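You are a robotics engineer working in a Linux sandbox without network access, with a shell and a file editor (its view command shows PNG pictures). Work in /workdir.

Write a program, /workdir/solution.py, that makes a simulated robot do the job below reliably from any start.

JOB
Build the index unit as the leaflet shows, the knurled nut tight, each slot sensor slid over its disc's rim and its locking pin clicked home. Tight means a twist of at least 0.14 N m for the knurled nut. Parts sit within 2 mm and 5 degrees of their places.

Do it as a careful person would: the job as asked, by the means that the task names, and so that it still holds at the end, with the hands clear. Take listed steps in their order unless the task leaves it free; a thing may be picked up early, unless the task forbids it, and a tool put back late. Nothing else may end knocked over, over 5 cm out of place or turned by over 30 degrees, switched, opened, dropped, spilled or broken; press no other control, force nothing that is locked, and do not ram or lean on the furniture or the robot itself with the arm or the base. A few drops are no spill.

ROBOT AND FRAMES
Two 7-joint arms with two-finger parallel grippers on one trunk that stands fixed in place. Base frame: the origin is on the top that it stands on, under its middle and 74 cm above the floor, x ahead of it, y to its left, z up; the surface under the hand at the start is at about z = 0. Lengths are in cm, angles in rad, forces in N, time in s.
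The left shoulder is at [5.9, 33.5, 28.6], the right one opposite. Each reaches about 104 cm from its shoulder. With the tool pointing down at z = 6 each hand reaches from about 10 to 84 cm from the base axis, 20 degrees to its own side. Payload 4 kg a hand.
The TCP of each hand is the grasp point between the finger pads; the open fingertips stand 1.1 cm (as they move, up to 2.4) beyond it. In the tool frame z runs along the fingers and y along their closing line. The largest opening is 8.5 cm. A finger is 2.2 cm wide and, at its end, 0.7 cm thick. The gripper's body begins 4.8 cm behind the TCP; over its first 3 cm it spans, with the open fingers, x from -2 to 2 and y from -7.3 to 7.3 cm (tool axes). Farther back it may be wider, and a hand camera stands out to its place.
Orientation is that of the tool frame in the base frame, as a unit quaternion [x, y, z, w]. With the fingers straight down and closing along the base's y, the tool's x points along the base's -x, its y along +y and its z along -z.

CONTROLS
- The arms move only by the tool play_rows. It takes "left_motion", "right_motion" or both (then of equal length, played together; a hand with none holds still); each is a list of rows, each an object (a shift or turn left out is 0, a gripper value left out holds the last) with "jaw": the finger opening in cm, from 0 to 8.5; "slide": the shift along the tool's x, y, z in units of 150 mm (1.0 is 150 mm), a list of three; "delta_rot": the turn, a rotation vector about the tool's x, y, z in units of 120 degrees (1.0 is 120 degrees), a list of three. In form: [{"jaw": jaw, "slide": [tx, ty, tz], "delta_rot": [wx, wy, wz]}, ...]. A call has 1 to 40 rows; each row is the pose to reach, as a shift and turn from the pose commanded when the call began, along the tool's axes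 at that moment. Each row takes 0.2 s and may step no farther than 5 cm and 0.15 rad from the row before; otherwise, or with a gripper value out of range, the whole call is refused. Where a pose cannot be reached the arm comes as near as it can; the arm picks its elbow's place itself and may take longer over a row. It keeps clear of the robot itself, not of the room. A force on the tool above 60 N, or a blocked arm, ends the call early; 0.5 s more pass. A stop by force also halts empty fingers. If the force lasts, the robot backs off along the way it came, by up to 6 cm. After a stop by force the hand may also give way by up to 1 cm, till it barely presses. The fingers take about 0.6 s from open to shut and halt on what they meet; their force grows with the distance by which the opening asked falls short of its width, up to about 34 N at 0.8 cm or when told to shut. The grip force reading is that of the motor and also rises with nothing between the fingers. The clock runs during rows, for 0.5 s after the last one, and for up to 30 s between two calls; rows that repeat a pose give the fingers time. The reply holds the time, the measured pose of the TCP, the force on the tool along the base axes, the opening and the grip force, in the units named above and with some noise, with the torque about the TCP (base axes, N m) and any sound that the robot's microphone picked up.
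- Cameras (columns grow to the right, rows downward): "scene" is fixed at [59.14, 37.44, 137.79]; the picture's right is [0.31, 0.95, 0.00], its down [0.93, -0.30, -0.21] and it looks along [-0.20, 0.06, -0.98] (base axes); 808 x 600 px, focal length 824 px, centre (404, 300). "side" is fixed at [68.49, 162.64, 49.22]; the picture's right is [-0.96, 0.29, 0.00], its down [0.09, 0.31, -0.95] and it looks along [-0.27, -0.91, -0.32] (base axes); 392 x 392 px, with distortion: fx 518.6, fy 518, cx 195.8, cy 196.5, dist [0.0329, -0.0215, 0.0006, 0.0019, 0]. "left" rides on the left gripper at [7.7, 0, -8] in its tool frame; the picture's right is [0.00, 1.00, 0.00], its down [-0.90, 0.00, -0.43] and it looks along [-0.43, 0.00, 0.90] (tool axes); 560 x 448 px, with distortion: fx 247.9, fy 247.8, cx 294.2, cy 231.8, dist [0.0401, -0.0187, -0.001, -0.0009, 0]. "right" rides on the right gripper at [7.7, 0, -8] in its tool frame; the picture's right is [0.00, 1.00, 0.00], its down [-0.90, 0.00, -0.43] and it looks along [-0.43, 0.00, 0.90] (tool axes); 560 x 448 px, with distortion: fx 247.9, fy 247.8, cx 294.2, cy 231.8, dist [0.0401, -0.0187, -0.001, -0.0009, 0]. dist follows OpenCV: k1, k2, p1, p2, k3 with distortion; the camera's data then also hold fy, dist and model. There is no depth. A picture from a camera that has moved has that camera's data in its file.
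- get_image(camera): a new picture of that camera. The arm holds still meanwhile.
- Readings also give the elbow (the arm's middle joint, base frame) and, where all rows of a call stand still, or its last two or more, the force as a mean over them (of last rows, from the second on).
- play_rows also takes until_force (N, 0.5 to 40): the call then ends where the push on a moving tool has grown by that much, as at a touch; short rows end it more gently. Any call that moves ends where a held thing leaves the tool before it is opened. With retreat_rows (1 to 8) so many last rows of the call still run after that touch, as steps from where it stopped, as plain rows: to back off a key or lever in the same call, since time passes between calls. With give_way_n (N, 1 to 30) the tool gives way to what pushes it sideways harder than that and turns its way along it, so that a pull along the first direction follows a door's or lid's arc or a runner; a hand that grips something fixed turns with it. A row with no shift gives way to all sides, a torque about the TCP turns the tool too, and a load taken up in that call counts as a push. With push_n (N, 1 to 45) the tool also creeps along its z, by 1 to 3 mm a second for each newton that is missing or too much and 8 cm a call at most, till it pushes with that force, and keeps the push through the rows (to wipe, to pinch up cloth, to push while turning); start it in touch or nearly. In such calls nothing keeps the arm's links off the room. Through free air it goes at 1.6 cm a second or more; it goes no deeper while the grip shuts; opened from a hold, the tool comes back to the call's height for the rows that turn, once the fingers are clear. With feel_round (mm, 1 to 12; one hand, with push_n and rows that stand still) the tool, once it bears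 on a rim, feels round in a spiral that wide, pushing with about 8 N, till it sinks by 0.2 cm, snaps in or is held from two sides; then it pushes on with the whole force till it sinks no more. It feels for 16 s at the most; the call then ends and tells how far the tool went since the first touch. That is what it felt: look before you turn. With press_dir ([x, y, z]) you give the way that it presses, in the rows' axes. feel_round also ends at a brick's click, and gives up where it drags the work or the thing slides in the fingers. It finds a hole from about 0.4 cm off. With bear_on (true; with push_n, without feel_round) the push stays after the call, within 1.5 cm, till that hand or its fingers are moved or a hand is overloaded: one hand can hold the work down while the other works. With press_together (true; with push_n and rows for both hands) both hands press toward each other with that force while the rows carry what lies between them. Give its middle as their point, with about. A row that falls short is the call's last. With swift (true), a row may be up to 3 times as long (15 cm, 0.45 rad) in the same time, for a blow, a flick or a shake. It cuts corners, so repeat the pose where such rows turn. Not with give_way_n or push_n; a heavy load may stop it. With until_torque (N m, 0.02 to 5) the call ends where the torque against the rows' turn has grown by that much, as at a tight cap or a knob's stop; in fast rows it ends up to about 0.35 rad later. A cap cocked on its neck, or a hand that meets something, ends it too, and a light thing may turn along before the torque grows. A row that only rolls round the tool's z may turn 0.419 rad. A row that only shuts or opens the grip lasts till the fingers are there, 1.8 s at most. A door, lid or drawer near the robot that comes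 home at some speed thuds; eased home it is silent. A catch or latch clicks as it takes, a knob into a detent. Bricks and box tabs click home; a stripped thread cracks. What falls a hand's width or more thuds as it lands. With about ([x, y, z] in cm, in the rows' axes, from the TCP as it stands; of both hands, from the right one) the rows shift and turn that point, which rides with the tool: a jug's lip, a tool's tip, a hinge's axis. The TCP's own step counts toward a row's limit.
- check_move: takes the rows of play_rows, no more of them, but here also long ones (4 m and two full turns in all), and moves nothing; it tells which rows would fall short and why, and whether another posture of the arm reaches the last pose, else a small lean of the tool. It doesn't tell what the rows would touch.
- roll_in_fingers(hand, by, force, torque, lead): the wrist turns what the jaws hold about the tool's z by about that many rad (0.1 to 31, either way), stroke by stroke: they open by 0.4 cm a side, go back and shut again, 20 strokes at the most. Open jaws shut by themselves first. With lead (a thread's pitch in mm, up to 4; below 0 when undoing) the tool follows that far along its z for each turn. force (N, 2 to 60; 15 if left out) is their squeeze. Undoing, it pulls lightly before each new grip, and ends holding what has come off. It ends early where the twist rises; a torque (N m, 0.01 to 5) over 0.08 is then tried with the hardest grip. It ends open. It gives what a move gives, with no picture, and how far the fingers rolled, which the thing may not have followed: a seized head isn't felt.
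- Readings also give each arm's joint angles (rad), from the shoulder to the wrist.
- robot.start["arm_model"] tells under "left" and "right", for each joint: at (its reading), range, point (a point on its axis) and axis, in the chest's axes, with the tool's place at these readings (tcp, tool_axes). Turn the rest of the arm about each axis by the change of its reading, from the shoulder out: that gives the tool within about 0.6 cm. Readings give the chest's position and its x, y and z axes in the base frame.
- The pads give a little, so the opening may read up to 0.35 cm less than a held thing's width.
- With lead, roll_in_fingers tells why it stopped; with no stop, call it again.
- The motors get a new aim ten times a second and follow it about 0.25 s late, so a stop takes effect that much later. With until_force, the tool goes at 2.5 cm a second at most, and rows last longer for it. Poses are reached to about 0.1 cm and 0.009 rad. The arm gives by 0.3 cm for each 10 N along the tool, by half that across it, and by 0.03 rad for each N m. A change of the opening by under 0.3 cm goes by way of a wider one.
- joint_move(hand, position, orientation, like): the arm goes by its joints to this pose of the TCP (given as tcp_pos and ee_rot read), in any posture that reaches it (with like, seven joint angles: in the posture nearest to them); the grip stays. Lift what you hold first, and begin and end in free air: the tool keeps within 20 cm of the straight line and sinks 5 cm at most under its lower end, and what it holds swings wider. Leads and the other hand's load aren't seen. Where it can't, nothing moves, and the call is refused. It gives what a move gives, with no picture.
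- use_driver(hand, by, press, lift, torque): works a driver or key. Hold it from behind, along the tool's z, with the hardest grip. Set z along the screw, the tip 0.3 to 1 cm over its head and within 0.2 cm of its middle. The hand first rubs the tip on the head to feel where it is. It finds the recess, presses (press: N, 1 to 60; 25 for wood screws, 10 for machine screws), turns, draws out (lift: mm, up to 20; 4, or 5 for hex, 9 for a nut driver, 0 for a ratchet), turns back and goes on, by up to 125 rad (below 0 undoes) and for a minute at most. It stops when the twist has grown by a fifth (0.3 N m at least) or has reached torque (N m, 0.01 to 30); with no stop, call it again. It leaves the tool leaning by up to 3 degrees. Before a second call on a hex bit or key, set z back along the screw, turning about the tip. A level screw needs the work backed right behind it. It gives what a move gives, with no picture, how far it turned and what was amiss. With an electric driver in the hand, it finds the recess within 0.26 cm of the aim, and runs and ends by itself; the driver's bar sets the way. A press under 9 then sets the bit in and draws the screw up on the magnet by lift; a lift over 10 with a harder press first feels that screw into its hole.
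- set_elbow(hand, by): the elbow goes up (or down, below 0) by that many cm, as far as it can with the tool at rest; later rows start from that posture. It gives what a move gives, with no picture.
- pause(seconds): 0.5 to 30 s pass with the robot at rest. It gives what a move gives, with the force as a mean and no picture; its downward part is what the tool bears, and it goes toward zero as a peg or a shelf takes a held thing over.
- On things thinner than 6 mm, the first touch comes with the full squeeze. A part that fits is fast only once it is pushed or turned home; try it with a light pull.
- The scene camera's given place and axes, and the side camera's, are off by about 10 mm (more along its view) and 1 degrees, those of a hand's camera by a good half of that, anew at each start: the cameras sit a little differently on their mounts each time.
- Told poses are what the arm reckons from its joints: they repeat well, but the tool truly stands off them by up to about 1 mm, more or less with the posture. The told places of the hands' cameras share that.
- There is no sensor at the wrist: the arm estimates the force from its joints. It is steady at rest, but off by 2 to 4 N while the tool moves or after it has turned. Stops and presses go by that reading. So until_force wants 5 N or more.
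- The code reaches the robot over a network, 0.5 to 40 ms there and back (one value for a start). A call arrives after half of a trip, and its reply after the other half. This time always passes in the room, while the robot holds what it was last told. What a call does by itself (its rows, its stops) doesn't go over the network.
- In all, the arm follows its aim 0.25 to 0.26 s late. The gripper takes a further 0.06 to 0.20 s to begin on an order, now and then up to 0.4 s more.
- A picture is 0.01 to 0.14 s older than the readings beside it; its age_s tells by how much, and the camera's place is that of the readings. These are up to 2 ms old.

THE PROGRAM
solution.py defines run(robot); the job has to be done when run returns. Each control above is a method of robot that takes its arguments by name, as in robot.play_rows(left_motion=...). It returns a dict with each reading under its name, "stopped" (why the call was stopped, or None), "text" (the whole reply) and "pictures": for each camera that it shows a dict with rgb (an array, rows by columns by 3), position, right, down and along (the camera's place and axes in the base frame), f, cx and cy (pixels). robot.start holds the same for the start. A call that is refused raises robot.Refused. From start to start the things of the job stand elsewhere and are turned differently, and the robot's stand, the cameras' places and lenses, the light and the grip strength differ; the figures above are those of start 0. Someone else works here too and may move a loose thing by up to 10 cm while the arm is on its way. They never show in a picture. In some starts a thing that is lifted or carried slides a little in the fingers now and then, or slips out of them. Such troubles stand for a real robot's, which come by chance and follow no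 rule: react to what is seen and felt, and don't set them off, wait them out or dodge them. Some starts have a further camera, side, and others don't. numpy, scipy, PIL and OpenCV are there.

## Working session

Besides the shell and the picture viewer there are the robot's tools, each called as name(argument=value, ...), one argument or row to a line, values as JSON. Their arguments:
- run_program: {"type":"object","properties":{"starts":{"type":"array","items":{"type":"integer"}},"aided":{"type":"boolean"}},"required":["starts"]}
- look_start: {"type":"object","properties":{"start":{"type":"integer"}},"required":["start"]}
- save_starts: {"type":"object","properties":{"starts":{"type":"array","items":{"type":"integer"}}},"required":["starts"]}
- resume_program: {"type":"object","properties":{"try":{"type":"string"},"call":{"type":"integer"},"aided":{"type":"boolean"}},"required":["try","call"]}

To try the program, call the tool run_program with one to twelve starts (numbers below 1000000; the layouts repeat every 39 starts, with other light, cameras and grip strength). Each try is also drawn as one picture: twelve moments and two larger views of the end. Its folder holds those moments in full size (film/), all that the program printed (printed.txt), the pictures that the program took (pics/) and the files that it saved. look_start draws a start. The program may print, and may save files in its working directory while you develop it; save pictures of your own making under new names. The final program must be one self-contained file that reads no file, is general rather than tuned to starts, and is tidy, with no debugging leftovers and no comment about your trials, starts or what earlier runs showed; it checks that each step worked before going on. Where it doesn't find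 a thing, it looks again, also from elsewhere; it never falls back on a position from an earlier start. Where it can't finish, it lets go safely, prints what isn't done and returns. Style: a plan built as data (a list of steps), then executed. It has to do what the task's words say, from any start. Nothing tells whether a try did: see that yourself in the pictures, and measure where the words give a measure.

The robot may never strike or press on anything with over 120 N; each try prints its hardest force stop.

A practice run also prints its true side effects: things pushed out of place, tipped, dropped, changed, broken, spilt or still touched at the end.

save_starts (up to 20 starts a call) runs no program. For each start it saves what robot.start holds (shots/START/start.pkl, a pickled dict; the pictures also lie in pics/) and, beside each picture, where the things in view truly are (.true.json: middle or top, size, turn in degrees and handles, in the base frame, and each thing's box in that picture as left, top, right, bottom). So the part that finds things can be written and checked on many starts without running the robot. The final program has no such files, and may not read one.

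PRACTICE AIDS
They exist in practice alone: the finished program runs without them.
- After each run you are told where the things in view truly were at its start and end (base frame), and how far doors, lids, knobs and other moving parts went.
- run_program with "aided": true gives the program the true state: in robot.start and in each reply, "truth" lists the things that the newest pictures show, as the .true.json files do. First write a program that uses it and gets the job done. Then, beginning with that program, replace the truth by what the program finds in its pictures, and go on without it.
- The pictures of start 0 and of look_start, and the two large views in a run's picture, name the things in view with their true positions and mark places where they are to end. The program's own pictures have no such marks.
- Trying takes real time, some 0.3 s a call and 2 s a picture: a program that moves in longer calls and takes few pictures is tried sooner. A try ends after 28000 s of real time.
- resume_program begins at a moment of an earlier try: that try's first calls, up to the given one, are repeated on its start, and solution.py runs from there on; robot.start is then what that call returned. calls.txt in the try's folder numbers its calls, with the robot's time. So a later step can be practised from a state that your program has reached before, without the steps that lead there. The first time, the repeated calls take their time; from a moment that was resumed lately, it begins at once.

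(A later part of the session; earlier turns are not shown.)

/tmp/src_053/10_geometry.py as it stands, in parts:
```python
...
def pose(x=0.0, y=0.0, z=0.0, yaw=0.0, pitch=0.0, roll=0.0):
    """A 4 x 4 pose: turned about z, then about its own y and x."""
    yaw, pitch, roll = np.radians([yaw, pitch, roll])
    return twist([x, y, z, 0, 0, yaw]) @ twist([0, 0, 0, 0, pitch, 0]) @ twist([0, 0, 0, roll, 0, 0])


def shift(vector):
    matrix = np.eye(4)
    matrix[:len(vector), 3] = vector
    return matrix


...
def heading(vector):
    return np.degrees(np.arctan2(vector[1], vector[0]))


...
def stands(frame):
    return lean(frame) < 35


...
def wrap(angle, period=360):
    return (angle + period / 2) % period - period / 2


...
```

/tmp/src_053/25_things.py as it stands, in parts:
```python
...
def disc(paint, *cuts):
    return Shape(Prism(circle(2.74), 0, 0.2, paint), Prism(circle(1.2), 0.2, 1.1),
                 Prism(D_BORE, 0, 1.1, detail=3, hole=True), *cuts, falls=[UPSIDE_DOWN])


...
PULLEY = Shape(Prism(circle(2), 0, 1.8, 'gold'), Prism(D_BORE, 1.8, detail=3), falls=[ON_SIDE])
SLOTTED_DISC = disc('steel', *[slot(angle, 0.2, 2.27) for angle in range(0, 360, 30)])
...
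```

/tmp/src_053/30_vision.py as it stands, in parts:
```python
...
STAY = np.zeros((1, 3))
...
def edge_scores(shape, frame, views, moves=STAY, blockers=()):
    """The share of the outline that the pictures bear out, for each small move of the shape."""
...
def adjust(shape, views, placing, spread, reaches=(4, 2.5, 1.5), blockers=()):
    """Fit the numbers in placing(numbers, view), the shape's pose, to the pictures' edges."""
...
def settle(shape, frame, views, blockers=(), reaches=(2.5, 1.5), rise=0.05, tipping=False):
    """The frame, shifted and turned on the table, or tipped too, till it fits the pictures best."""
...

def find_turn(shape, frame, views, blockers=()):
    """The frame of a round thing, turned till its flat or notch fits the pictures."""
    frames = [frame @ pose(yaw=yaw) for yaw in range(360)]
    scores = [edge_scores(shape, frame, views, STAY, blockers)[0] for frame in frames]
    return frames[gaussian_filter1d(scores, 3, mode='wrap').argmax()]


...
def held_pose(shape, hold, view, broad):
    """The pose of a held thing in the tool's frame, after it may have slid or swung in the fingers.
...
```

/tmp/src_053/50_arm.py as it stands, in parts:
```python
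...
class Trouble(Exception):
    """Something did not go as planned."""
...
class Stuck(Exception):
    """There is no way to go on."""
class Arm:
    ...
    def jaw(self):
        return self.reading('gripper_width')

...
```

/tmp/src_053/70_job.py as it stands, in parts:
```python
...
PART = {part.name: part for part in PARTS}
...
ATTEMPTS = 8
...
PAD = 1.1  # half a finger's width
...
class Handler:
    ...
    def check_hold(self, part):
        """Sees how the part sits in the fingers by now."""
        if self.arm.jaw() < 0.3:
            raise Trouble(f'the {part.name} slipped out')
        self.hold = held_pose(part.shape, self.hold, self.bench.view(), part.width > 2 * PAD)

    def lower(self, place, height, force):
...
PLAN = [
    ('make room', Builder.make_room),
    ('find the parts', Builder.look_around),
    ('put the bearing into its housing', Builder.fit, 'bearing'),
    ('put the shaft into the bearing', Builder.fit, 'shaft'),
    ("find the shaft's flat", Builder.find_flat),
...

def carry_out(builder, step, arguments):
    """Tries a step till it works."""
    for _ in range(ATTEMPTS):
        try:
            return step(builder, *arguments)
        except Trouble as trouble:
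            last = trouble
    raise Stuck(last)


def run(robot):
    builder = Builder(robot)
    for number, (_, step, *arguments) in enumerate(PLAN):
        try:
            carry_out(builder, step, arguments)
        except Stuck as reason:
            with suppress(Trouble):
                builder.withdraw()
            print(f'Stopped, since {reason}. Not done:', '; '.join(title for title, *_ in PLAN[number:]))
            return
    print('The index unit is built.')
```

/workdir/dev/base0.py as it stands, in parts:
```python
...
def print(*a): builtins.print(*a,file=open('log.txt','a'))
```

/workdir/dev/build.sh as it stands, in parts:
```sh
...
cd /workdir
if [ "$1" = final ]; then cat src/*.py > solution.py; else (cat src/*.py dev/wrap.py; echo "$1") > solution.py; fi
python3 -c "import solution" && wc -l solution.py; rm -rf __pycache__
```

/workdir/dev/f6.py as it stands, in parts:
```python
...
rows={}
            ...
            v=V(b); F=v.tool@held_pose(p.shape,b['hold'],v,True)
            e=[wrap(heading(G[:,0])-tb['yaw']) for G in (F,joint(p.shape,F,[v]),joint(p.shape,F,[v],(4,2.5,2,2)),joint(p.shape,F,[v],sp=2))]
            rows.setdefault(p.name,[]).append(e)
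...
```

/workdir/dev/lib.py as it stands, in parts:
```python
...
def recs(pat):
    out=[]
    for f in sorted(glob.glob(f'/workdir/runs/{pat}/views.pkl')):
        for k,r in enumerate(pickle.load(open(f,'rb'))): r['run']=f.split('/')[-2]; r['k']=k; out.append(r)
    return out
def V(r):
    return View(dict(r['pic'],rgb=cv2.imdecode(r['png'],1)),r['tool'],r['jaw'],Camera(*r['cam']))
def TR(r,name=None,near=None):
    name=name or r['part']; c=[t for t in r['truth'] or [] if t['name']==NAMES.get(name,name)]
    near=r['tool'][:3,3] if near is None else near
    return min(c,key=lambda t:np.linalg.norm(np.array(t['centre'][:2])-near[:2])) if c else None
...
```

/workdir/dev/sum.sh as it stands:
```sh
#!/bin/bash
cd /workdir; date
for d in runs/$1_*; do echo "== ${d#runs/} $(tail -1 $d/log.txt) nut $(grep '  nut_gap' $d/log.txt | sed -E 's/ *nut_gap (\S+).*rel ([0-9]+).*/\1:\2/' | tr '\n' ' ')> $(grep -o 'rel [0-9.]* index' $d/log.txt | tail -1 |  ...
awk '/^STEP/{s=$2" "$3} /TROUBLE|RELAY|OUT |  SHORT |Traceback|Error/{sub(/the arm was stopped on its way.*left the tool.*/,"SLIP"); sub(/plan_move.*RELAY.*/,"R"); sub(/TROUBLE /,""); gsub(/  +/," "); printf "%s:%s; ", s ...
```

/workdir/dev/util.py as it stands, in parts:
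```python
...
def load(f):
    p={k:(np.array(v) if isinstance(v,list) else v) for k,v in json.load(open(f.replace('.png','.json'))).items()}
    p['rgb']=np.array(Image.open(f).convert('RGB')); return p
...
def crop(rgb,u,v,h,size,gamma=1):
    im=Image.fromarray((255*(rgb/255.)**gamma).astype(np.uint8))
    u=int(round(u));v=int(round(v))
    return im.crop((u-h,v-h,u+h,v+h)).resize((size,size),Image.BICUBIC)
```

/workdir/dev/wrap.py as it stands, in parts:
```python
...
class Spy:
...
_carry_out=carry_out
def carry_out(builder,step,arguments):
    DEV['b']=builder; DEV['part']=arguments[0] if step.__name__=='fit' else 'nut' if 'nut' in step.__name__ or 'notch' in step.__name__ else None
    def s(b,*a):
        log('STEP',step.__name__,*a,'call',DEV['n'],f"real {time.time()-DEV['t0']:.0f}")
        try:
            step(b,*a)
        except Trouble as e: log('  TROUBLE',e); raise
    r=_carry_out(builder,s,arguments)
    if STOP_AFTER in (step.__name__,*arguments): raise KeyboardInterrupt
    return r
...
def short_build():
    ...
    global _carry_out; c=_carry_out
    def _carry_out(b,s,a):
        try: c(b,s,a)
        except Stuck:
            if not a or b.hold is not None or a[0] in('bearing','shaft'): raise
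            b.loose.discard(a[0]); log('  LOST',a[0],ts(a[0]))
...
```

```bash
cd /workdir && python3 - <<'E'
def sub(p,a,b):
    s=open(p).read(); assert s.count(a)==1,(p,a,s.count(a)); open(p,'w').write(s.replace(a,b))
sub('src/30_vision.py','''def find_turn(shape, frame, views, blockers=()):
    """The frame of a round thing, turned till its flat or notch fits the pictures."""
    frames = [frame @ pose(yaw=yaw) for yaw in range(360)]
    scores = [edge_scores(shape, frame, views, STAY, blockers)[0] for frame in frames]
    return frames[gaussian_filter1d(scores, 3, mode='wrap').argmax()]
''','''def turn_error(shape, frame, views):
    """The small angle by which a round thing is turned from the frame. Each view may be a little off by itself."""

    def placing(numbers, view):
        return shift(numbers[1:].reshape(-1, 3)[views.index(view)]) @ frame @ pose(yaw=numbers[0])

    return adjust(shape, views, placing, [20] + [0.2] * 3 * len(views), (3.5, 2.5, 2, 2))[0]


def find_turn(shape, frame, views):
    """The frame of a round thing, turned till its flat or notch fits the pictures."""
    scores = [edge_scores(shape, frame @ pose(yaw=yaw), views)[0] for yaw in range(360)]
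    frame = frame @ pose(yaw=gaussian_filter1d(scores, 3, mode='wrap').argmax())
    return frame @ pose(yaw=turn_error(shape, frame, views))
''')
sub('src/70_job.py','''        """Sees how the part sits in the fingers by now."""
        if self.arm.jaw() < 0.3:
            raise Trouble(f'the {part.name} slipped out')
        self.hold = held_pose(part.shape, self.hold, self.bench.view(), part.width > 2 * PAD)
''','''        """Sees how the part sits in the fingers by now. Its turn shows only roughly, and not on the black disc."""
        if self.arm.jaw() < 0.3:
            raise Trouble(f'the {part.name} slipped out')
        view = self.bench.view()
        self.hold = held_pose(part.shape, self.hold, view, part.width > 2 * PAD)
        if part.shape in (PULLEY, SLOTTED_DISC):
            self.hold = self.hold @ pose(yaw=turn_error(part.shape, view.tool @ self.hold, [view]) / 2)
''')
sub('src/70_job.py','''def carry_out(builder, step, arguments):
    """Tries a step till it works."""
    for _ in range(ATTEMPTS):
        try:
            return step(builder, *arguments)
        except Trouble as trouble:
            last = trouble
    raise Stuck(last)
''','''def carry_out(builder, title, step, *arguments):
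    """Tries a step till it works."""
    for _ in range(ATTEMPTS):
        try:
            return step(builder, *arguments)
        except Trouble as trouble:
            print(f'An attempt to {title} failed: {trouble}')
    raise Stuck(f'all {ATTEMPTS} attempts failed')
''')
sub('src/70_job.py','''    for number, (_, step, *arguments) in enumerate(PLAN):
        try:
            carry_out(builder, step, arguments)
''','''    for number, entry in enumerate(PLAN):
        try:
            carry_out(builder, *entry)
''')
sub('dev/wrap.py','def carry_out(builder,step,arguments):','def carry_out(builder,title,step,*arguments):')
sub('dev/wrap.py','r=_carry_out(builder,s,arguments)','r=_carry_out(builder,title,s,*arguments)')
sub('dev/wrap.py','''    def _carry_out(b,s,a):
        try: c(b,s,a)''','''    def _carry_out(b,t,s,*a):
        try: c(b,t,s,*a)''')
E
grep -n "find_turn" src/*.py
cat > dev/f7.py <<'E'
exec(open('/workdir/dev/lib.py').read())
cases=pickle.load(open('/tmp/turn_cases.pkl','rb')); rows={}
for name,rs in cases:
    views=[V(r) for r in rs]; t=TR(rs[-1],name); shape=PART[name].shape
    seen=rs[-1]['things']['plate']@PART['shaft'].seat if name=='shaft' else rs[-1]['things'][name]
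    if not stands(seen) or t['tilt']>3: continue
    rows.setdefault(name,[]).append(wrap(heading(find_turn(shape,settle(shape,seen,views,rise=0.3),views)[:,0])-t['yaw']))
for k,E in rows.items():
    E=np.array(E); print(k,len(E),'mean',E.mean().round(2),'rms',np.sqrt((E**2).mean()).round(2),'max',np.abs(E).max().round(1))
print('unseen', turn_error(PULLEY,pose(-500,0,0),views), turn_error(PULLEY,pose(-500,0,0),views[:1]))
E
sed -i 's/joint(p.shape,F,\[v\],sp=2)/F@pose(yaw=turn_error(p.shape,F,[v]))/' dev/f6.py
(python3 dev/f7.py > /tmp/a.txt 2>&1 & python3 dev/f6.py > /tmp/b.txt 2>&1; wait); cat /tmp/a.txt; tail -3 /tmp/b.txt
dev/build.sh "ATTEMPTS=8"; awk 'length>120{print FILENAME": "FNR": "length}' src/*.py
```

```text
src/30_vision.py:300:def find_turn(shape, frame, views):
src/70_job.py:166:                frame = find_turn(part.shape, frame, views) if part.kind == 'keyed' and stands(frame) else frame
src/70_job.py:287:            frame = find_turn(part.shape, frame, views)
src/70_job.py:443:        self.flat = heading((inverse(seat) @ find_turn(SHAFT, settle(SHAFT, seat, views, rise=0.3), views))[:, 0])
shaft 40 mean 0.33 rms 1.01 max 2.7
pulley 39 mean 0.06 rms 0.8 max 2.2
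slotted disc 39 mean 0.15 rms 0.49 max 1.2
home disc 39 mean -0.1 rms 0.38 max 0.9
unseen 0.0 0.0
pulley 38 mean [-0.9  -0.39 -0.42 -0.48] rms [2.07 1.38 1.41 1.48] max [5.8 4.2 4.3 4.3]
slotted disc 39 mean [-0.01  0.2   0.04  0.07] rms [1.17 1.26 0.87 0.87] max [5.2 5.5 2.3 2.3]
home disc 39 mean [-0.18  0.11  0.14  0.14] rms [0.65 1.99 1.96 1.98] max [1.5 7.8 7.7 7.8]
1784 solution.py
```

run_program(
  starts=[163,173,186,187,191,193,168,169],
  aided=true,
)

```text
start 163: the program ran to its end; ended at 1282 s after 623 calls; force stops 0; side effects: none; picture: runs/054_start163/film.png
truly, at the start (base frame, cm): ball bearing middle [21.0, 32.1, 0.8], turned -47.0 degrees; index shaft middle [41.0, 34.5, 4.1], turned 121.0 degrees; timing pulley middle [39.7, 27.5, 0.9], turned -132.0 degrees; slotted disc middle [38.8, 42.9, 0.6], turned 130.0 degrees; spacer ring middle [34.7, 55.6, 0.5], turned -175.0 degrees; home disc middle [30.2, 49.1, 0.6], turned -123.0 degrees; short slot sensor middle [-0.3, 24.9, 2.8], turned -61.0 degrees; tall slot sensor middle [10.2, 22.5, 3.9], turned -159.0 degrees; knurled nut middle [46.6, 31.1, 0.7], turned 143.0 degrees; locking pin middle [5.7, 11.3, 1.8], turned -71.0 degrees; locking pin middle [19.1, 41.5, 1.8], turned -130.0 degrees; index unit leaflet middle [37.0, 3.1, 13.3], turned -139.0 degrees; shaft board middle [18.0, 8.1, 1.1], turned -135.0 degrees
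truly, at the end (base frame, cm): ball bearing middle [29.0, 26.2, 2.5], turned -125.0 degrees; index shaft middle [29.0, 26.2, 5.9], turned -136.0 degrees; timing pulley middle [29.0, 26.2, 5.0], turned -136.0 degrees; slotted disc middle [29.0, 26.2, 6.5], turned -136.0 degrees; spacer ring middle [29.0, 26.2, 7.5], turned -106.0 degrees; home disc middle [29.0, 26.2, 8.6], turned -136.0 degrees; short slot sensor middle [25.6, 22.8, 4.0], turned -135.0 degrees; tall slot sensor middle [32.3, 29.5, 5.1], turned 45.0 degrees; knurled nut middle [29.0, 26.2, 9.9], turned 32.0 degrees; locking pin middle [24.7, 21.8, 2.3], turned 140.0 degrees; locking pin middle [33.3, 30.5, 2.2], turned -116.0 degrees; index unit leaflet middle [37.0, 3.1, 13.3], turned -139.0 degrees; shaft board middle [18.0, 8.1, 1.1], turned -135.0 degrees
An attempt to put the bearing into its housing failed: the bearing is no longer there
The index unit is built.

start 173: the program ran to its end; ended at 1320 s after 627 calls; force stops 0; side effects: none; picture: runs/054_start173/film.png
truly, at the start (base frame, cm): ball bearing middle [27.2, 47.3, 0.8], turned -104.0 degrees; index shaft middle [2.6, 24.9, 4.1], turned -15.0 degrees; timing pulley middle [20.0, 32.8, 0.9], turned -4.0 degrees; slotted disc middle [32.4, 57.5, 0.6], turned 105.0 degrees; spacer ring middle [24.3, 37.5, 0.5], turned 105.0 degrees; home disc middle [46.0, 36.9, 0.6], turned -119.0 degrees; short slot sensor middle [3.4, 10.1, 2.8], turned 87.0 degrees; tall slot sensor middle [7.1, 18.6, 3.9], turned 139.0 degrees; knurled nut middle [37.4, 51.8, 0.7], turned 25.0 degrees; locking pin middle [26.3, 34.1, 1.8], turned -125.0 degrees; locking pin middle [24.8, 13.2, 1.8], turned -126.0 degrees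; index unit leaflet middle [43.3, 6.0, 13.3], turned -141.0 degrees; shaft board middle [18.0, 8.1, 1.1], turned -135.0 degrees
truly, at the end (base frame, cm): ball bearing middle [29.0, 26.2, 2.5], turned -159.0 degrees; index shaft middle [29.0, 26.2, 5.9], turned -138.0 degrees; timing pulley middle [29.0, 26.2, 5.0], turned -135.0 degrees; slotted disc middle [29.0, 26.2, 6.5], turned -135.0 degrees; spacer ring middle [29.0, 26.2, 7.5], turned -114.0 degrees; home disc middle [29.0, 26.2, 8.6], turned -136.0 degrees; short slot sensor middle [25.6, 22.8, 4.0], turned -136.0 degrees; tall slot sensor middle [32.3, 29.5, 5.1], turned 45.0 degrees; knurled nut middle [29.0, 26.2, 9.9], turned -119.0 degrees; locking pin middle [24.7, 21.8, 2.3], turned -142.0 degrees; locking pin middle [33.3, 30.5, 2.2], turned 54.0 degrees; index unit leaflet middle [43.3, 6.0, 13.3], turned -141.0 degrees; shaft board middle [18.0, 8.1, 1.1], turned -135.0 degrees
The index unit is built.

start 186: the program ran to its end; ended at 2942 s after 1532 calls; force stops 0; side effects: none; picture: runs/054_start186/film.png
truly, at the start (base frame, cm): ball bearing middle [47.7, 55.3, 0.8], turned 33.0 degrees; index shaft middle [45.6, 30.3, 4.1], turned -170.0 degrees; timing pulley middle [39.5, 53.1, 0.9], turned -23.0 degrees; slotted disc middle [57.8, 54.8, 0.6], turned 65.0 degrees; spacer ring middle [42.5, 72.9, 0.5], turned 81.0 degrees; home disc middle [64.3, 49.5, 0.6], turned -48.0 degrees; short slot sensor middle [19.9, 12.7, 3.0], turned -173.0 degrees; tall slot sensor middle [33.7, 4.3, 3.9], turned -62.0 degrees; knurled nut middle [50.9, 40.8, 0.7], turned 10.0 degrees; locking pin middle [31.5, 53.9, 1.8], turned 101.0 degrees; locking pin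 middle [45.7, 37.1, 1.8], turned -76.0 degrees; index unit leaflet middle [55.0, 19.5, 13.3], turned -135.0 degrees; shaft board middle [32.2, 22.3, 1.1], turned -135.0 degrees
truly, at the end (base frame, cm): ball bearing middle [43.1, 40.3, 2.5], turned -26.0 degrees; index shaft middle [43.4, 39.3, 3.9], turned -90.0 degrees; timing pulley middle [30.7, 45.1, 0.9], turned 76.0 degrees; slotted disc middle [57.8, 54.8, 0.6], turned 65.0 degrees; spacer ring middle [42.5, 72.9, 0.5], turned 81.0 degrees; home disc middle [64.3, 49.5, 0.6], turned -48.0 degrees; short slot sensor middle [19.9, 12.7, 3.0], turned -173.0 degrees; tall slot sensor middle [33.7, 4.3, 3.9], turned -62.0 degrees; knurled nut middle [50.9, 40.8, 0.7], turned 9.0 degrees; locking pin middle [31.5, 53.9, 1.8], turned 101.0 degrees; locking pin middle [48.8, 38.3, 0.7], turned -5.0 degrees; index unit leaflet middle [55.0, 19.5, 13.3], turned -135.0 degrees; shaft board middle [32.2, 22.3, 1.1], turned -135.0 degrees
An attempt to put the pulley on the shaft failed: no grip takes the pulley to its place
An attempt to put the pulley on the shaft failed: the arm was stopped on its way: stopped (left hand): the held thing left the tool; the commanded pose is now the measured one
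An attempt to put the pulley on the shaft failed: the arm was stopped on its way: stopped in row 8 (left hand): the held thing left the tool; the commanded pose is now the measured one
An attempt to put the pulley on the shaft failed: no grip takes the pulley to its place
An attempt to put the pulley on the shaft failed: no grip takes the pulley to its place
An attempt to put the pulley on the shaft failed: the arm was stopped on its way: stopped (left hand): the held thing left the tool; the commanded pose is now the measured one
An attempt to put the pulley on the shaft failed: no grip takes the pulley to its place
An attempt to put the pulley on the shaft failed: the arm was stopped on its way: stopped in row 6 (left hand): the held thing left the tool; the commanded pose is now the measured one
Stopped, since all 8 attempts failed. Not done: put the pulley on the shaft; put the slotted disc on the shaft; put the spacer on the shaft; put the home disc on the shaft; set the nut on the thread; run the nut down; tighten the nut; turn the notch toward the stripe; slide the short sensor in; slide the tall sensor in; pin the short sensor; pin the tall sensor; check the notch; check the sensors and pins; take the hand away

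start 187: the program ran to its end; ended at 1253 s after 623 calls; force stops 0; side effects: none; picture: runs/054_start187/film.png
truly, at the start (base frame, cm): ball bearing middle [50.2, 58.6, 0.8], turned -143.0 degrees; index shaft middle [18.4, 40.4, 4.1], turned -41.0 degrees; timing pulley middle [65.1, 51.2, 0.9], turned 147.0 degrees; slotted disc middle [48.1, 67.8, 0.6], turned 4.0 degrees; spacer ring middle [55.1, 63.5, 0.5], turned -142.0 degrees; home disc middle [58.7, 71.0, 0.6], turned 22.0 degrees; short slot sensor middle [35.5, 43.8, 2.8], turned 111.0 degrees; tall slot sensor middle [39.7, 63.1, 3.9], turned -147.0 degrees; knurled nut middle [37.0, 57.2, 0.7], turned -55.0 degrees; locking pin middle [33.6, 18.9, 1.8], turned -35.0 degrees; locking pin middle [60.9, 46.6, 0.7], turned 43.0 degrees; shaft board middle [39.2, 29.4, 1.1], turned -135.0 degrees; index unit leaflet middle [61.2, 26.9, 13.3], turned -136.0 degrees
truly, at the end (base frame, cm): ball bearing middle [50.2, 47.4, 2.5], turned -126.0 degrees; index shaft middle [50.2, 47.4, 5.9], turned -134.0 degrees; timing pulley middle [50.2, 47.4, 5.0], turned -134.0 degrees; slotted disc middle [50.2, 47.4, 6.5], turned -134.0 degrees; spacer ring middle [50.2, 47.4, 7.5], turned 168.0 degrees; home disc middle [50.2, 47.4, 8.6], turned -134.0 degrees; short slot sensor middle [46.8, 44.1, 4.0], turned -135.0 degrees; tall slot sensor middle [53.5, 50.7, 5.1], turned 45.0 degrees; knurled nut middle [50.2, 47.4, 9.9], turned -1.0 degrees; locking pin middle [45.9, 43.1, 2.2], turned 55.0 degrees; locking pin middle [54.5, 51.7, 2.2], turned -45.0 degrees; index unit leaflet middle [61.2, 26.9, 13.3], turned -136.0 degrees; shaft board middle [39.2, 29.4, 1.1],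 turned -135.0 degrees
An attempt to tighten the nut failed: the nut did not drag the braked shaft along
An attempt to pin the tall sensor failed: there is no free way
The index unit is built.

start 191: the program ran to its end; ended at 1253 s after 632 calls; force stops 0; side effects: none; picture: runs/054_start191/film.png
truly, at the start (base frame, cm): ball bearing middle [32.4, 55.1, 0.8], turned 2.0 degrees; index shaft middle [29.3, 40.9, 4.1], turned 128.0 degrees; timing pulley middle [20.4, 36.1, 0.9], turned 116.0 degrees; slotted disc middle [22.5, 21.8, 0.6], turned -46.0 degrees; spacer ring middle [19.1, 29.0, 0.5], turned 83.0 degrees; home disc middle [37.0, 62.5, 0.6], turned 157.0 degrees; short slot sensor middle [43.1, 47.0, 2.8], turned -40.0 degrees; tall slot sensor middle [12.5, 14.2, 3.9], turned 54.0 degrees; knurled nut middle [51.8, 38.5, 0.7], turned 92.0 degrees; locking pin middle [16.5, 25.4, 1.8], turned 86.0 degrees; locking pin middle [30.5, 4.6, 0.7], turned -137.0 degrees; index unit leaflet middle [55.3, 15.4, 13.3], turned -142.0 degrees; shaft board middle [25.8, 12.7, 1.1], turned -119.0 degrees
truly, at the end (base frame, cm): ball bearing middle [36.1, 33.2, 2.5], turned -42.0 degrees; index shaft middle [36.1, 33.3, 5.9], turned -134.0 degrees; timing pulley middle [36.1, 33.3, 5.0], turned -134.0 degrees; slotted disc middle [36.1, 33.3, 6.5], turned -134.0 degrees; spacer ring middle [36.1, 33.3, 7.5], turned -150.0 degrees; home disc middle [36.1, 33.2, 8.6], turned -134.0 degrees; short slot sensor middle [32.7, 29.9, 4.0], turned -135.0 degrees; tall slot sensor middle [39.4, 36.6, 5.1], turned 45.0 degrees; knurled nut middle [36.1, 33.3, 9.9], turned -51.0 degrees; locking pin middle [31.8, 28.9, 2.2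], turned 56.0 degrees; locking pin middle [40.4, 37.5, 2.2], turned 141.0 degrees; index unit leaflet middle [55.3, 15.4, 13.3], turned -142.0 degrees; shaft board middle [25.8, 12.7, 1.1], turned -119.0 degrees
An attempt to put the pulley on the shaft failed: the pulley is no longer there
The index unit is built.

start 193: the program ran to its end; ended at 1343 s after 636 calls; force stops 0; side effects: none; picture: runs/054_start193/film.png
truly, at the start (base frame, cm): ball bearing middle [34.6, 43.5, 0.8], turned 92.0 degrees; index shaft middle [23.0, 25.8, 4.1], turned -93.0 degrees; timing pulley middle [29.1, 37.1, 0.9], turned -81.0 degrees; slotted disc middle [26.7, 49.3, 0.6], turned -15.0 degrees; spacer ring middle [44.4, 31.4, 0.5], turned -16.0 degrees; home disc middle [47.9, 45.9, 0.6], turned 27.0 degrees; short slot sensor middle [28.9, 1.8, 2.8], turned -161.0 degrees; tall slot sensor middle [17.4, 39.8, 3.9], turned 142.0 degrees; knurled nut middle [37.8, 48.2, 0.7], turned 35.0 degrees; locking pin middle [23.2, 3.1, 1.8], turned 2.0 degrees; locking pin middle [2.2, 22.0, 1.8], turned -61.0 degrees; index unit leaflet middle [54.3, 18.3, 13.3], turned -142.0 degrees; shaft board middle [25.1, 15.2, 1.1], turned -135.0 degrees
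truly, at the end (base frame, cm): ball bearing middle [36.1, 33.2, 2.5], turned 63.0 degrees; index shaft middle [36.1, 33.2, 5.9], turned -135.0 degrees; timing pulley middle [36.0, 33.2, 5.0], turned -135.0 degrees; slotted disc middle [36.1, 33.2, 6.5], turned -135.0 degrees; spacer ring middle [36.1, 33.2, 7.5], turned -45.0 degrees; home disc middle [36.1, 33.2, 8.6], turned -135.0 degrees; short slot sensor middle [32.7, 29.9, 4.0], turned -135.0 degrees; tall slot sensor middle [39.4, 36.6, 5.1], turned 45.0 degrees; knurled nut middle [36.1, 33.2, 9.9], turned 81.0 degrees; locking pin middle [40.4, 37.6, 2.2], turned 107.0 degrees; locking pin middle [31.7, 28.9, 2.2], turned -136.0 degrees; index unit leaflet middle [54.3, 18.3, 13.3], turned -142.0 degrees; shaft board middle [25.1, 15.2, 1.1], turned -135.0 degrees
An attempt to put the slotted disc on the shaft failed: the slotted disc is no longer there
The index unit is built.

start 168: the program ran to its end; ended at 1100 s after 547 calls; force stops 0; side effects: none; picture: runs/054_start168/film.png
truly, at the start (base frame, cm): ball bearing middle [34.9, 55.8, 0.8], turned 41.0 degrees; index shaft middle [43.6, 32.1, 4.1], turned -143.0 degrees; timing pulley middle [40.3, 64.2, 0.9], turned 164.0 degrees; slotted disc middle [50.8, 38.5, 0.6], turned 39.0 degrees; spacer ring middle [27.6, 44.2, 0.5], turned 37.0 degrees; home disc middle [54.4, 63.8, 0.6], turned -163.0 degrees; short slot sensor middle [35.5, 4.5, 2.8], turned -105.0 degrees; tall slot sensor middle [14.7, 40.3, 3.9], turned -36.0 degrees; knurled nut middle [44.3, 71.6, 0.7], turned 128.0 degrees; locking pin middle [13.6, 26.3, 1.8], turned 27.0 degrees; locking pin middle [27.1, 27.0, 1.8], turned 75.0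 degrees; shaft board middle [32.2, 22.3, 1.1], turned -135.0 degrees; index unit leaflet middle [59.9, 24.1, 13.3], turned -128.0 degrees
truly, at the end (base frame, cm): ball bearing middle [43.1, 40.3, 2.5], turned 13.0 degrees; index shaft middle [43.2, 40.3, 5.9], turned -136.0 degrees; timing pulley middle [43.2, 40.3, 5.0], turned -136.0 degrees; slotted disc middle [43.2, 40.3, 6.5], turned -135.0 degrees; spacer ring middle [43.2, 40.3, 7.5], turned 0.0 degrees; home disc middle [43.1, 40.3, 8.6], turned -136.0 degrees; short slot sensor middle [39.8, 37.0, 4.0], turned -135.0 degrees; tall slot sensor middle [46.5, 43.7, 5.1], turned 45.0 degrees; knurled nut middle [43.2, 40.3, 9.9], turned -165.0 degrees; locking pin middle [47.4, 44.6, 2.2], turned 102.0 degrees; locking pin middle [38.8, 36.0, 2.2], turned -45.0 degrees; index unit leaflet middle [59.9, 24.1, 13.3], turned -128.0 degrees; shaft board middle [32.2, 22.3, 1.1], turned -135.0 degrees
The index unit is built.

start 169: the program ran to its end; ended at 1222 s after 620 calls; force stops 0; side effects: none; picture: runs/054_start169/film.png
truly, at the start (base frame, cm): ball bearing middle [22.7, 48.3, 0.8], turned -145.0 degrees; index shaft middle [27.9, 42.1, 4.1], turned -5.0 degrees; timing pulley middle [49.6, 47.7, 0.9], turned -56.0 degrees; slotted disc middle [55.0, 37.3, 0.6], turned -143.0 degrees; spacer ring middle [43.1, 27.9, 0.5], turned 9.0 degrees; home disc middle [36.9, 49.0, 0.6], turned -67.0 degrees; short slot sensor middle [12.1, 25.2, 2.8], turned -73.0 degrees; tall slot sensor middle [40.5, 22.1, 3.9], turned 65.0 degrees; knurled nut middle [46.6, 33.4, 0.7], turned -113.0 degrees; locking pin middle [21.6, 38.4, 1.8], turned -37.0 degrees; locking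 pin middle [15.6, 15.6, 1.8], turned -179.0 degrees; index unit leaflet middle [52.6, 13.7, 13.3], turned -137.0 degrees; shaft board middle [25.1, 15.2, 1.1], turned -135.0 degrees
truly, at the end (base frame, cm): ball bearing middle [36.1, 33.2, 2.5], turned -150.0 degrees; index shaft middle [36.1, 33.2, 5.9], turned -135.0 degrees; timing pulley middle [36.1, 33.2, 5.0], turned -135.0 degrees; slotted disc middle [36.1, 33.2, 6.5], turned -135.0 degrees; spacer ring middle [36.1, 33.2, 7.5], turned 11.0 degrees; home disc middle [36.1, 33.2, 8.6], turned -136.0 degrees; short slot sensor middle [32.7, 29.9, 4.0], turned -135.0 degrees; tall slot sensor middle [39.4, 36.6, 5.1], turned 45.0 degrees; knurled nut middle [36.1, 33.2, 9.9], turned -37.0 degrees; locking pin middle [31.7, 28.9, 2.3], turned -22.0 degrees; locking pin middle [40.4, 37.6, 2.2], turned -74.0 degrees; index unit leaflet middle [52.6, 13.7, 13.3], turned -137.0 degrees; shaft board middle [25.1, 15.2, 1.1], turned -135.0 degrees
An attempt to put the bearing into its housing failed: the arm was stopped on its way: stopped (left hand): the held thing left the tool; the commanded pose is now the measured one
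An attempt to put the bearing into its housing failed: the bearing is no longer there
The index unit is built.
```

```bash
cd /workdir; dev/sum.sh 054 | cut -c1-330; grep -n -v -E "^   \. |sightings|find_turn" runs/054_start186/log.txt | cut -c1-200 | head -60
```

```text
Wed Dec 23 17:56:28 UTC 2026
== 054_start163 END 623 real 1981 nut 0.69:274 0.04:191 0.03:191 > 168.0
fit bearing: the bearing is no longer there; fit tall: R; 
== 054_start168 END 547 real 1647 nut 0.68:74 0.01:352 0.02:352 > 331.0
== 054_start169 END 620 real 1860 nut 0.69:200 0.03:118 0.03:117 > 98.0
fit bearing: SLIP; fit bearing: the bearing is no longer there; fit short: R; 
== 054_start173 END 627 real 2079 nut 0.67:121 0.03:37 -0.02:37 0.02:37 > 19.0
fit short: R; fit tall: R; 
== 054_start186 END 1529 real 3719 nut > 
fit pulley: R; fit pulley: OUT a move was refused: it found no way there; nothing moved; fit pulley: no grip takes the pulley to its place; fit pulley: SLIP; fit pulley: R; fit pulley: SLIP; fit pulley: R; fit pulley: no grip takes the pulley to its place; fit pulley: no grip takes the pulley to its place; fit pulley: R; fit pul
== 054_start187 END 623 real 1962 nut 0.69:238 0.02:156 0.03:156 > 133.0
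tighten_nut call: the nut did not drag the braked shaft along; fit second: R; fit second: there is no free way; 
== 054_start191 END 632 real 1989 nut 0.69:185 0.01:105 0.01:103 > 83.0
fit pulley: the pulley is no longer there; fit second: R; 
== 054_start193 END 636 real 2173 nut 0.67:317 0.01:236 0.01:236 > 216.0
fit slotted: the slotted disc is no longer there; fit tall: R; 
1:STEP make_room call 0 real 0
5:STEP look_around call 3 real 4
27:  calibrate 9 [-0.15 -0.16 -0.15 -0.3   0.3  -0.43] [1.16 1.11 1.09] [43.01 40.26  0.  ] y-135.0 l0.0 (1s)
46:  calibrate 18 [-0.11  0.01 -0.43 -0.27  0.36 -0.48] [1.15 1.1  1.08] [43.12 40.29  0.  ] y-134.9 l0.0 (16s)
59:STEP fit bearing call 41 real 236
67:  examine bearing 0.78 [47.72 55.32 -0.03] y-0.2 l0.0 (36s)
68:  search bearing [47.72 55.32 -0.03] y-0.2 l0.0 TRUE [47.7, 55.3, 0.8] y33.0 t0 z0.0 (36s)
69:  plan_move [47.72 55.32  3.24] y-150 t0 -> [43.12 40.29  4.97] y-210 t0  (2s)
79:  held_pose [ 0.01 -0.   -0.07] 0.5 was [43.12 40.27  4.  ] y-59.7 l0.1 TRUE [43.1, 40.3, 4.9] y-27.0 t0 z4.1 (0s)
82:  lower gap 0.08 (5s)
87:  move True TRUE [43.1, 40.3, 2.5] y-26.0 t0 z1.7 (69s)
88:STEP fit shaft call 62 real 305
94:  examine shaft 0.46 [45.56 30.3  -0.02] y-0.4 l0.0 (8s)
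95:  search shaft [45.56 30.3  -0.02] y-0.4 l0.0 TRUE [45.6, 30.3, 4.1] y-170.0 t0 z0.0 (8s)
96:  plan_move [45.56 30.3   5.4 ] y-180 t0 -> [43.12 40.29  7.22] y-165 t0  (2s)
106:  held_pose [ 0.   -0.01  0.81] 0.1 was [43.36 39.99  5.12] y15.0 l1.2 TRUE [43.8, 38.8, 5.4] y-166.0 t26 z1.2 (0s)
109:  lower gap 2.60 (3s)
112:  held_pose [-0.01 -0.01  0.52] -0.1 was [43.26 39.96  4.84] y15.1 l0.9 TRUE [43.8, 38.9, 5.8] y-165.0 t24 z1.5 (0s)
115:  lower gap 2.28 (6s)
118:  held_pose [0.01 0.02 0.96] 0.1 was [42.9  40.73  4.32] y15.2 l1.2 TRUE [44.6, 40.8, 5.5] y-147.0 t30 z1.3 (0s)
121:  lower gap 1.38 (6s)
124:  held_pose [-0.  -0.   0.8] -0.1 was [43.19 40.16  3.67] y15.2 l0.3 TRUE [44.9, 40.3, 5.9] y-146.0 t30 z1.6 (0s)
127:  lower gap 0.57 (5s)
130:  held_pose [ 0.   -0.    0.78] -0.0 was [43.13 40.4   2.88] y15.2 l0.3 TRUE [44.8, 40.6, 5.9] y-146.0 t30 z1.6 (0s)
133:  lower gap -0.23 (4s)
138:  move True TRUE [43.1, 39.3, 3.9] y-80.0 t90 z2.7 (65s)
139:STEP find_flat call 97 real 370
152:STEP fit pulley call 108 real 399
160:  examine pulley 0.85 [39.46 53.08  0.02] y0.1 l0.0 (15s)
162:  search pulley [39.46 53.08  0.02] y-21.8 l0.0 TRUE [39.5, 53.1, 0.9] y-23.0 t0 z0.0 (15s)
163:  plan_move [39.46 53.08  2.55] y-97 t0 -> [43.12 40.29  6.63] y-210 t0  (2s)
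173:  held_pose [ 0.    0.   -0.02] 0.1 was [43.09 40.33 11.46] y-135.1 l0.3 TRUE [43.1, 40.4, 12.4] y-136.0 t0 z11.5 (0s)
178:  lower gap 0.51 (12s)
181:  held_pose [ 0.16  0.   -0.1 ] 12.0 was [43.12 40.3   5.03] y-135.0 l0.2 TRUE [43.0, 40.4, 5.9] y-136.0 t11 z4.6 (0s)
184:  lower gap 0.46 (5s)
187:  held_pose [ 0. -0.  0.] 0.0 was [43.11 40.24  5.02] y-123.5 l0.0 TRUE [43.0, 40.3, 5.8] y-124.0 t1 z4.9 (0s)
190:  lower gap 0.45 (5s)
195:  move False TRUE [39.1, 48.2, 0.9] y-125.0 t180 z0.0 (70s)
211:  examine pulley 0.18 [39.58 43.53  2.5 ] y137.4 l110.0 (21s)
232:  examine pulley 0.80 [39.11 48.25 -0.02] y-0.2 l0.0 (17s)
234:  search pulley [39.11 48.25 -0.02] y52.6 l0.0 TRUE [39.1, 48.2, 0.9] y-125.0 t180 z0.0 (60s)
235:  plan_move [39.11 48.25  2.52] y-67 t0 -> [43.12 40.29  6.63] y-267 t0  (2s)
247:  held_pose [ 0.    0.   -0.05] 0.4 was [43.1  40.33 11.55] y-147.0 l0.1 TRUE [43.1, 40.4, 12.5] y35.0 t180 z11.6 (0s)
252:  lower gap 0.57 (12s)
255:  held_pose [0.   0.   0.01] 0.0 was [43.11 40.32  5.14] y-147.2 l0.2 TRUE [43.1, 40.3, 6.0] y34.0 t179 z5.1 (0s)
258:  lower gap 0.51 (3s)
261:  held_pose [-0.  0. -0.] -0.3 was [43.1  40.25  5.08] y-135.4 l0.4 TRUE [43.1, 40.3, 6.0] y44.0 t179 z5.0 (0s)
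264:  lower gap 0.57 (5s)
267:  held_pose [0.   0.   0.01] 0.1 was [43.14 40.27  5.11] y-159.0 l0.2 TRUE [43.1, 40.3, 6.0] y24.0 t180 z5.1 (0s)
270:  lower gap 0.59 (4s)
273:  held_pose [ 0.    0.   -0.01] 0.1 was [43.09 40.32  5.16] y-147.0 l0.5 TRUE [43.1, 40.4, 6.1] y37.0 t179 z5.1 (0s)
276:  lower gap 0.60 (3s)
279:  held_pose [-0. -0.  0.] -0.3 was [42.96 40.25  5.18] y-147.2 l0.4 TRUE [43.0, 40.3, 6.1] y38.0 t179 z5.1 (0s)
282:  lower gap 0.55 (5s)
285:  held_pose [-0. -0.  0.] -0.1 was [43.2  40.19  5.14] y-147.1 l0.1 TRUE [43.2, 40.2, 6.0] y39.0 t180 z5.1 (0s)
288:  lower gap 0.50 (3s)
291:  held_pose [-0. -0. -0.] -0.0 was [43.21 40.35  5.08] y-147.1 l0.2 TRUE [43.2, 40.4, 6.0] y40.0 t180 z5.1 (0s)
294:  lower gap 0.52 (3s)
297:  held_pose [-0.  0. -0.] -0.0 was [43.03 40.41  5.09] y-147.3 l0.3 TRUE [43.0, 40.4, 6.0] y40.0 t179 z5.1 (0s)
300:  lower gap 0.35 (4s)
```

```bash
cd /workdir && sed -n 96,139p runs/054_start186/log.txt | cut -c1-230; cat > dev/g1.py <<'E'
exec(open('/workdir/dev/lib.py').read())
R=recs('054_start186'); rs=[r for r in R if r['part']=='shaft' and r['who'][-1] in('check_hold','move')]
G=[r for r in recs('054_start168') if r['part']=='shaft' and r['who'][-1] in('check_hold','move')]
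ims=[Image.fromarray(cv2.imdecode(r['png'],1)).crop((150,160,440,448)).resize((420,417)) for r in [rs[0],rs[2],rs[-1],G[0],G[-1]]]
S=Image.new('RGB',(1260,834))
for i,im in enumerate(ims): S.paste(im,(i%3*420,i//3*417))
S.save('/workdir/pics/g1.png')
E
python3 dev/g1.py
```

```text
  plan_move [45.56 30.3   5.4 ] y-180 t0 -> [43.12 40.29  7.22] y-165 t0  (2s)
   . 67 140.5 rows {'jaw': 2.55} [38.91 25.61 13.61] y-184 t0 err [-0.   -0.01 -0.02] F [1.0, 1.2, -1.5] -0.03 w 2.57   TRUE [45.6, 30.3, 4.1] y-170.0 t0 z0.0 
   . 68 141.7 swing  [45.56 30.3  13.03] y-180 t0 err [ 0.02  0.03 -0.03] F [1.4, 1.3, -0.2] -0.11 w 2.57   TRUE [45.6, 30.3, 4.1] y-170.0 t0 z0.0 
   . view 25 call 69 pick
   . 70 145.7 rows {'until_force': 10} [45.57 30.29  5.4 ] y-180 t0 err [ 0.    0.03 -0.01] F [1.3, 1.1, 2.7] 0.16 w 2.57   TRUE [45.6, 30.3, 4.1] y-170.0 t0 z0.0 
   . 71 146.8 rows {'jaw': 0.0} [45.57 30.29  5.4 ] y-180 t0 err [ 0.01  0.02 -0.  ] F [0.4, 0.8, 3.6] 0.12 w 1.05   TRUE [45.6, 30.4, 4.1] y179.0 t0 z0.0 
   . 72 148.0 rows  [45.57 30.29 11.  ] y-180 t0 err [ 0.   -0.02  0.06] F [1.8, 0.4, -1.1] 0.11 w 1.05   TRUE [45.5, 30.3, 5.9] y180.0 t2 z1.7 
   . 73 149.3 swing  [43.13 40.28 11.  ] y-165 t0 err [ 0.11 -0.27  0.08] F [2.9, -8.0, 1.0] 0.09 w 1.25   TRUE [43.6, 38.8, 5.9] y-165.0 t24 z1.7 
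   . 74 150.1 rows  [43.13 40.28 10.22] y-165 t0 err [ 0.18 -0.2   0.31] F [3.6, -7.4, 5.1] 0.15 w 1.29   TRUE [43.8, 38.8, 5.4] y-166.0 t26 z1.2 
   . view 26 call 75 check_hold
  held_pose [ 0.   -0.01  0.81] 0.1 was [43.36 39.99  5.12] y15.0 l1.2 TRUE [43.8, 38.8, 5.4] y-166.0 t26 z1.2 (0s)
   . 76 151.0 rows  [43.14 40.27  9.83] y-165 t0 err [ 0.24 -0.17  0.65] F [1.5, -5.8, 11.3] 0.12 w 1.29   TRUE [43.8, 38.8, 5.4] y-166.0 t26 z1.1 
   . 77 152.3 rows {'until_force': 9} [43.14 40.27  7.38] y-165 t0 err [ 0.26 -0.3   3.25] F [1.6, -6.0, 1.6] 0.01 w 1.25 stopped in row 4 (left hand): the force   TRUE [43.9, 38.7, 5.4] y-165.0 t24 z1.2 
  lower gap 2.60 (3s)
   . 78 153.0 rows  [43.4  39.97 11.13] y-165 t-0 err [-0.14  0.06 -0.06] F [2.2, -4.9, 1.3] 0.08 w 1.21   TRUE [43.8, 38.9, 5.8] y-165.0 t24 z1.5 
   . view 27 call 79 check_hold
  held_pose [-0.01 -0.01  0.52] -0.1 was [43.26 39.96  4.84] y15.1 l0.9 TRUE [43.8, 38.9, 5.8] y-165.0 t24 z1.5 (0s)
   . 80 153.9 rows  [43.14 40.26 11.45] y-165 t0 err [ 0.04  0.02 -0.02] F [3.0, -3.9, 1.6] -0.01 w 1.25   TRUE [43.8, 39.1, 6.2] y-164.0 t26 z1.9 
   . 81 156.6 rows {'until_force': 9} [43.14 40.26  8.49] y-165 t0 err [0.05 0.29 2.34] F [-3.3, -3.5, 4.8] -0.06 w 0.86 stopped in row 11 (left hand): the force  TRUE [44.6, 39.6, 5.4] y-148.0 t30 z1.1 
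  lower gap 2.28 (6s)
   . 82 157.4 rows  [43.19 40.55 11.33] y-165 t-0 err [-0.21  0.02 -0.27] F [1.1, -1.5, -1.5] -0.07 w 0.7   TRUE [44.6, 40.8, 5.5] y-147.0 t30 z1.3 
   . view 28 call 83 check_hold
  held_pose [0.01 0.02 0.96] 0.1 was [42.9  40.73  4.32] y15.2 l1.2 TRUE [44.6, 40.8, 5.5] y-147.0 t30 z1.3 (0s)
   . 84 158.7 rows  [43.23 40.3  12.09] y-165 t0 err [ 0.08 -0.14 -0.01] F [-1.4, -0.9, -1.4] -0.12 w 0.7   TRUE [45.0, 40.3, 6.6] y-146.0 t30 z2.3 
   . 85 161.8 rows {'until_force': 9} [43.23 40.3   9.15] y-165 t0 err [ 0.03 -0.11  1.74] F [-0.1, -1.2, 0.2] 0.04 w 0.7 stopped in row 13 (left hand): the force  TRUE [45.0, 40.3, 5.4] y-146.0 t30 z1.1 
  lower gap 1.38 (6s)
   . 86 162.5 rows  [43.26 40.19 11.39] y-165 t0 err [-0.03  0.   -0.01] F [0.7, -1.4, -1.7] -0.05 w 0.7   TRUE [44.9, 40.3, 5.9] y-146.0 t30 z1.6 
   . view 29 call 87 check_hold
  held_pose [-0.  -0.   0.8] -0.1 was [43.19 40.16  3.67] y15.2 l0.3 TRUE [44.9, 40.3, 5.9] y-146.0 t30 z1.6 (0s)
   . 88 163.6 rows  [43.11 40.37 11.99] y-165 t0 err [0.07 0.08 0.01] F [1.5, -0.1, -1.2] 0.01 w 0.7   TRUE [44.8, 40.6, 6.5] y-146.0 t30 z2.2 
   . 89 166.4 rows {'until_force': 9} [43.11 40.37  9.66] y-165 t0 err [0.09 0.02 1.22] F [-0.8, 0.0, -0.6] 0.12 w 0.7 stopped in row 11 (left hand): the force  TRUE [44.9, 40.6, 5.4] y-146.0 t30 z1.1 
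  lower gap 0.57 (5s)
   . 90 167.1 rows  [43.2  40.39 11.38] y-165 t0 err [-0.02  0.04  0.01] F [0.4, 0.6, -0.7] 0.01 w 0.7   TRUE [44.8, 40.6, 5.9] y-146.0 t30 z1.6 
   . view 30 call 91 check_hold
  held_pose [ 0.   -0.    0.78] -0.0 was [43.13 40.4   2.88] y15.2 l0.3 TRUE [44.8, 40.6, 5.9] y-146.0 t30 z1.6 (0s)
   . 92 168.2 rows  [43.03 40.24 11.96] y-165 t0 err [-0.05 -0.02 -0.  ] F [-1.9, 0.0, -0.3] -0.01 w 0.7   TRUE [44.7, 40.4, 6.5] y-146.0 t31 z2.2 
   . 93 171.2 rows {'until_force': 9} [43.03 40.24 10.44] y-165 t0 err [-0.03 -0.04  0.42] F [1.2, -1.5, 1.1] -0.03 w 0.7 stopped in row 11 (left hand): the force  TRUE [44.7, 40.4, 5.4] y-146.0 t31 z1.1 
  lower gap -0.23 (4s)
   . 94 171.9 rows  [43.   40.2  10.86] y-165 t-0 err [0.01 0.   0.  ] F [1.1, -1.7, 1.0] -0.02 w 0.7   TRUE [44.7, 40.4, 5.4] y-146.0 t31 z1.1 
   . 95 172.8 rows {'jaw': 2.15} [43.   40.2  10.86] y-165 t-0 err [0.01 0.   0.  ] F [1.5, -1.7, 0.8] -0.01 w 2.15   TRUE [43.1, 39.3, 3.9] y-80.0 t90 z2.7 
   . 96 174.1 rows  [43.   40.2  14.62] y-165 t-0 err [-0.    0.02 -0.04] F [0.9, -1.4, -0.3] 0.14 w 2.15   TRUE [43.1, 39.3, 3.9] y-80.0 t90 z2.7 
   . view 31 call 97 move
  move True TRUE [43.1, 39.3, 3.9] y-80.0 t90 z2.7 (65s)
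STEP find_flat call 97 real 370
```

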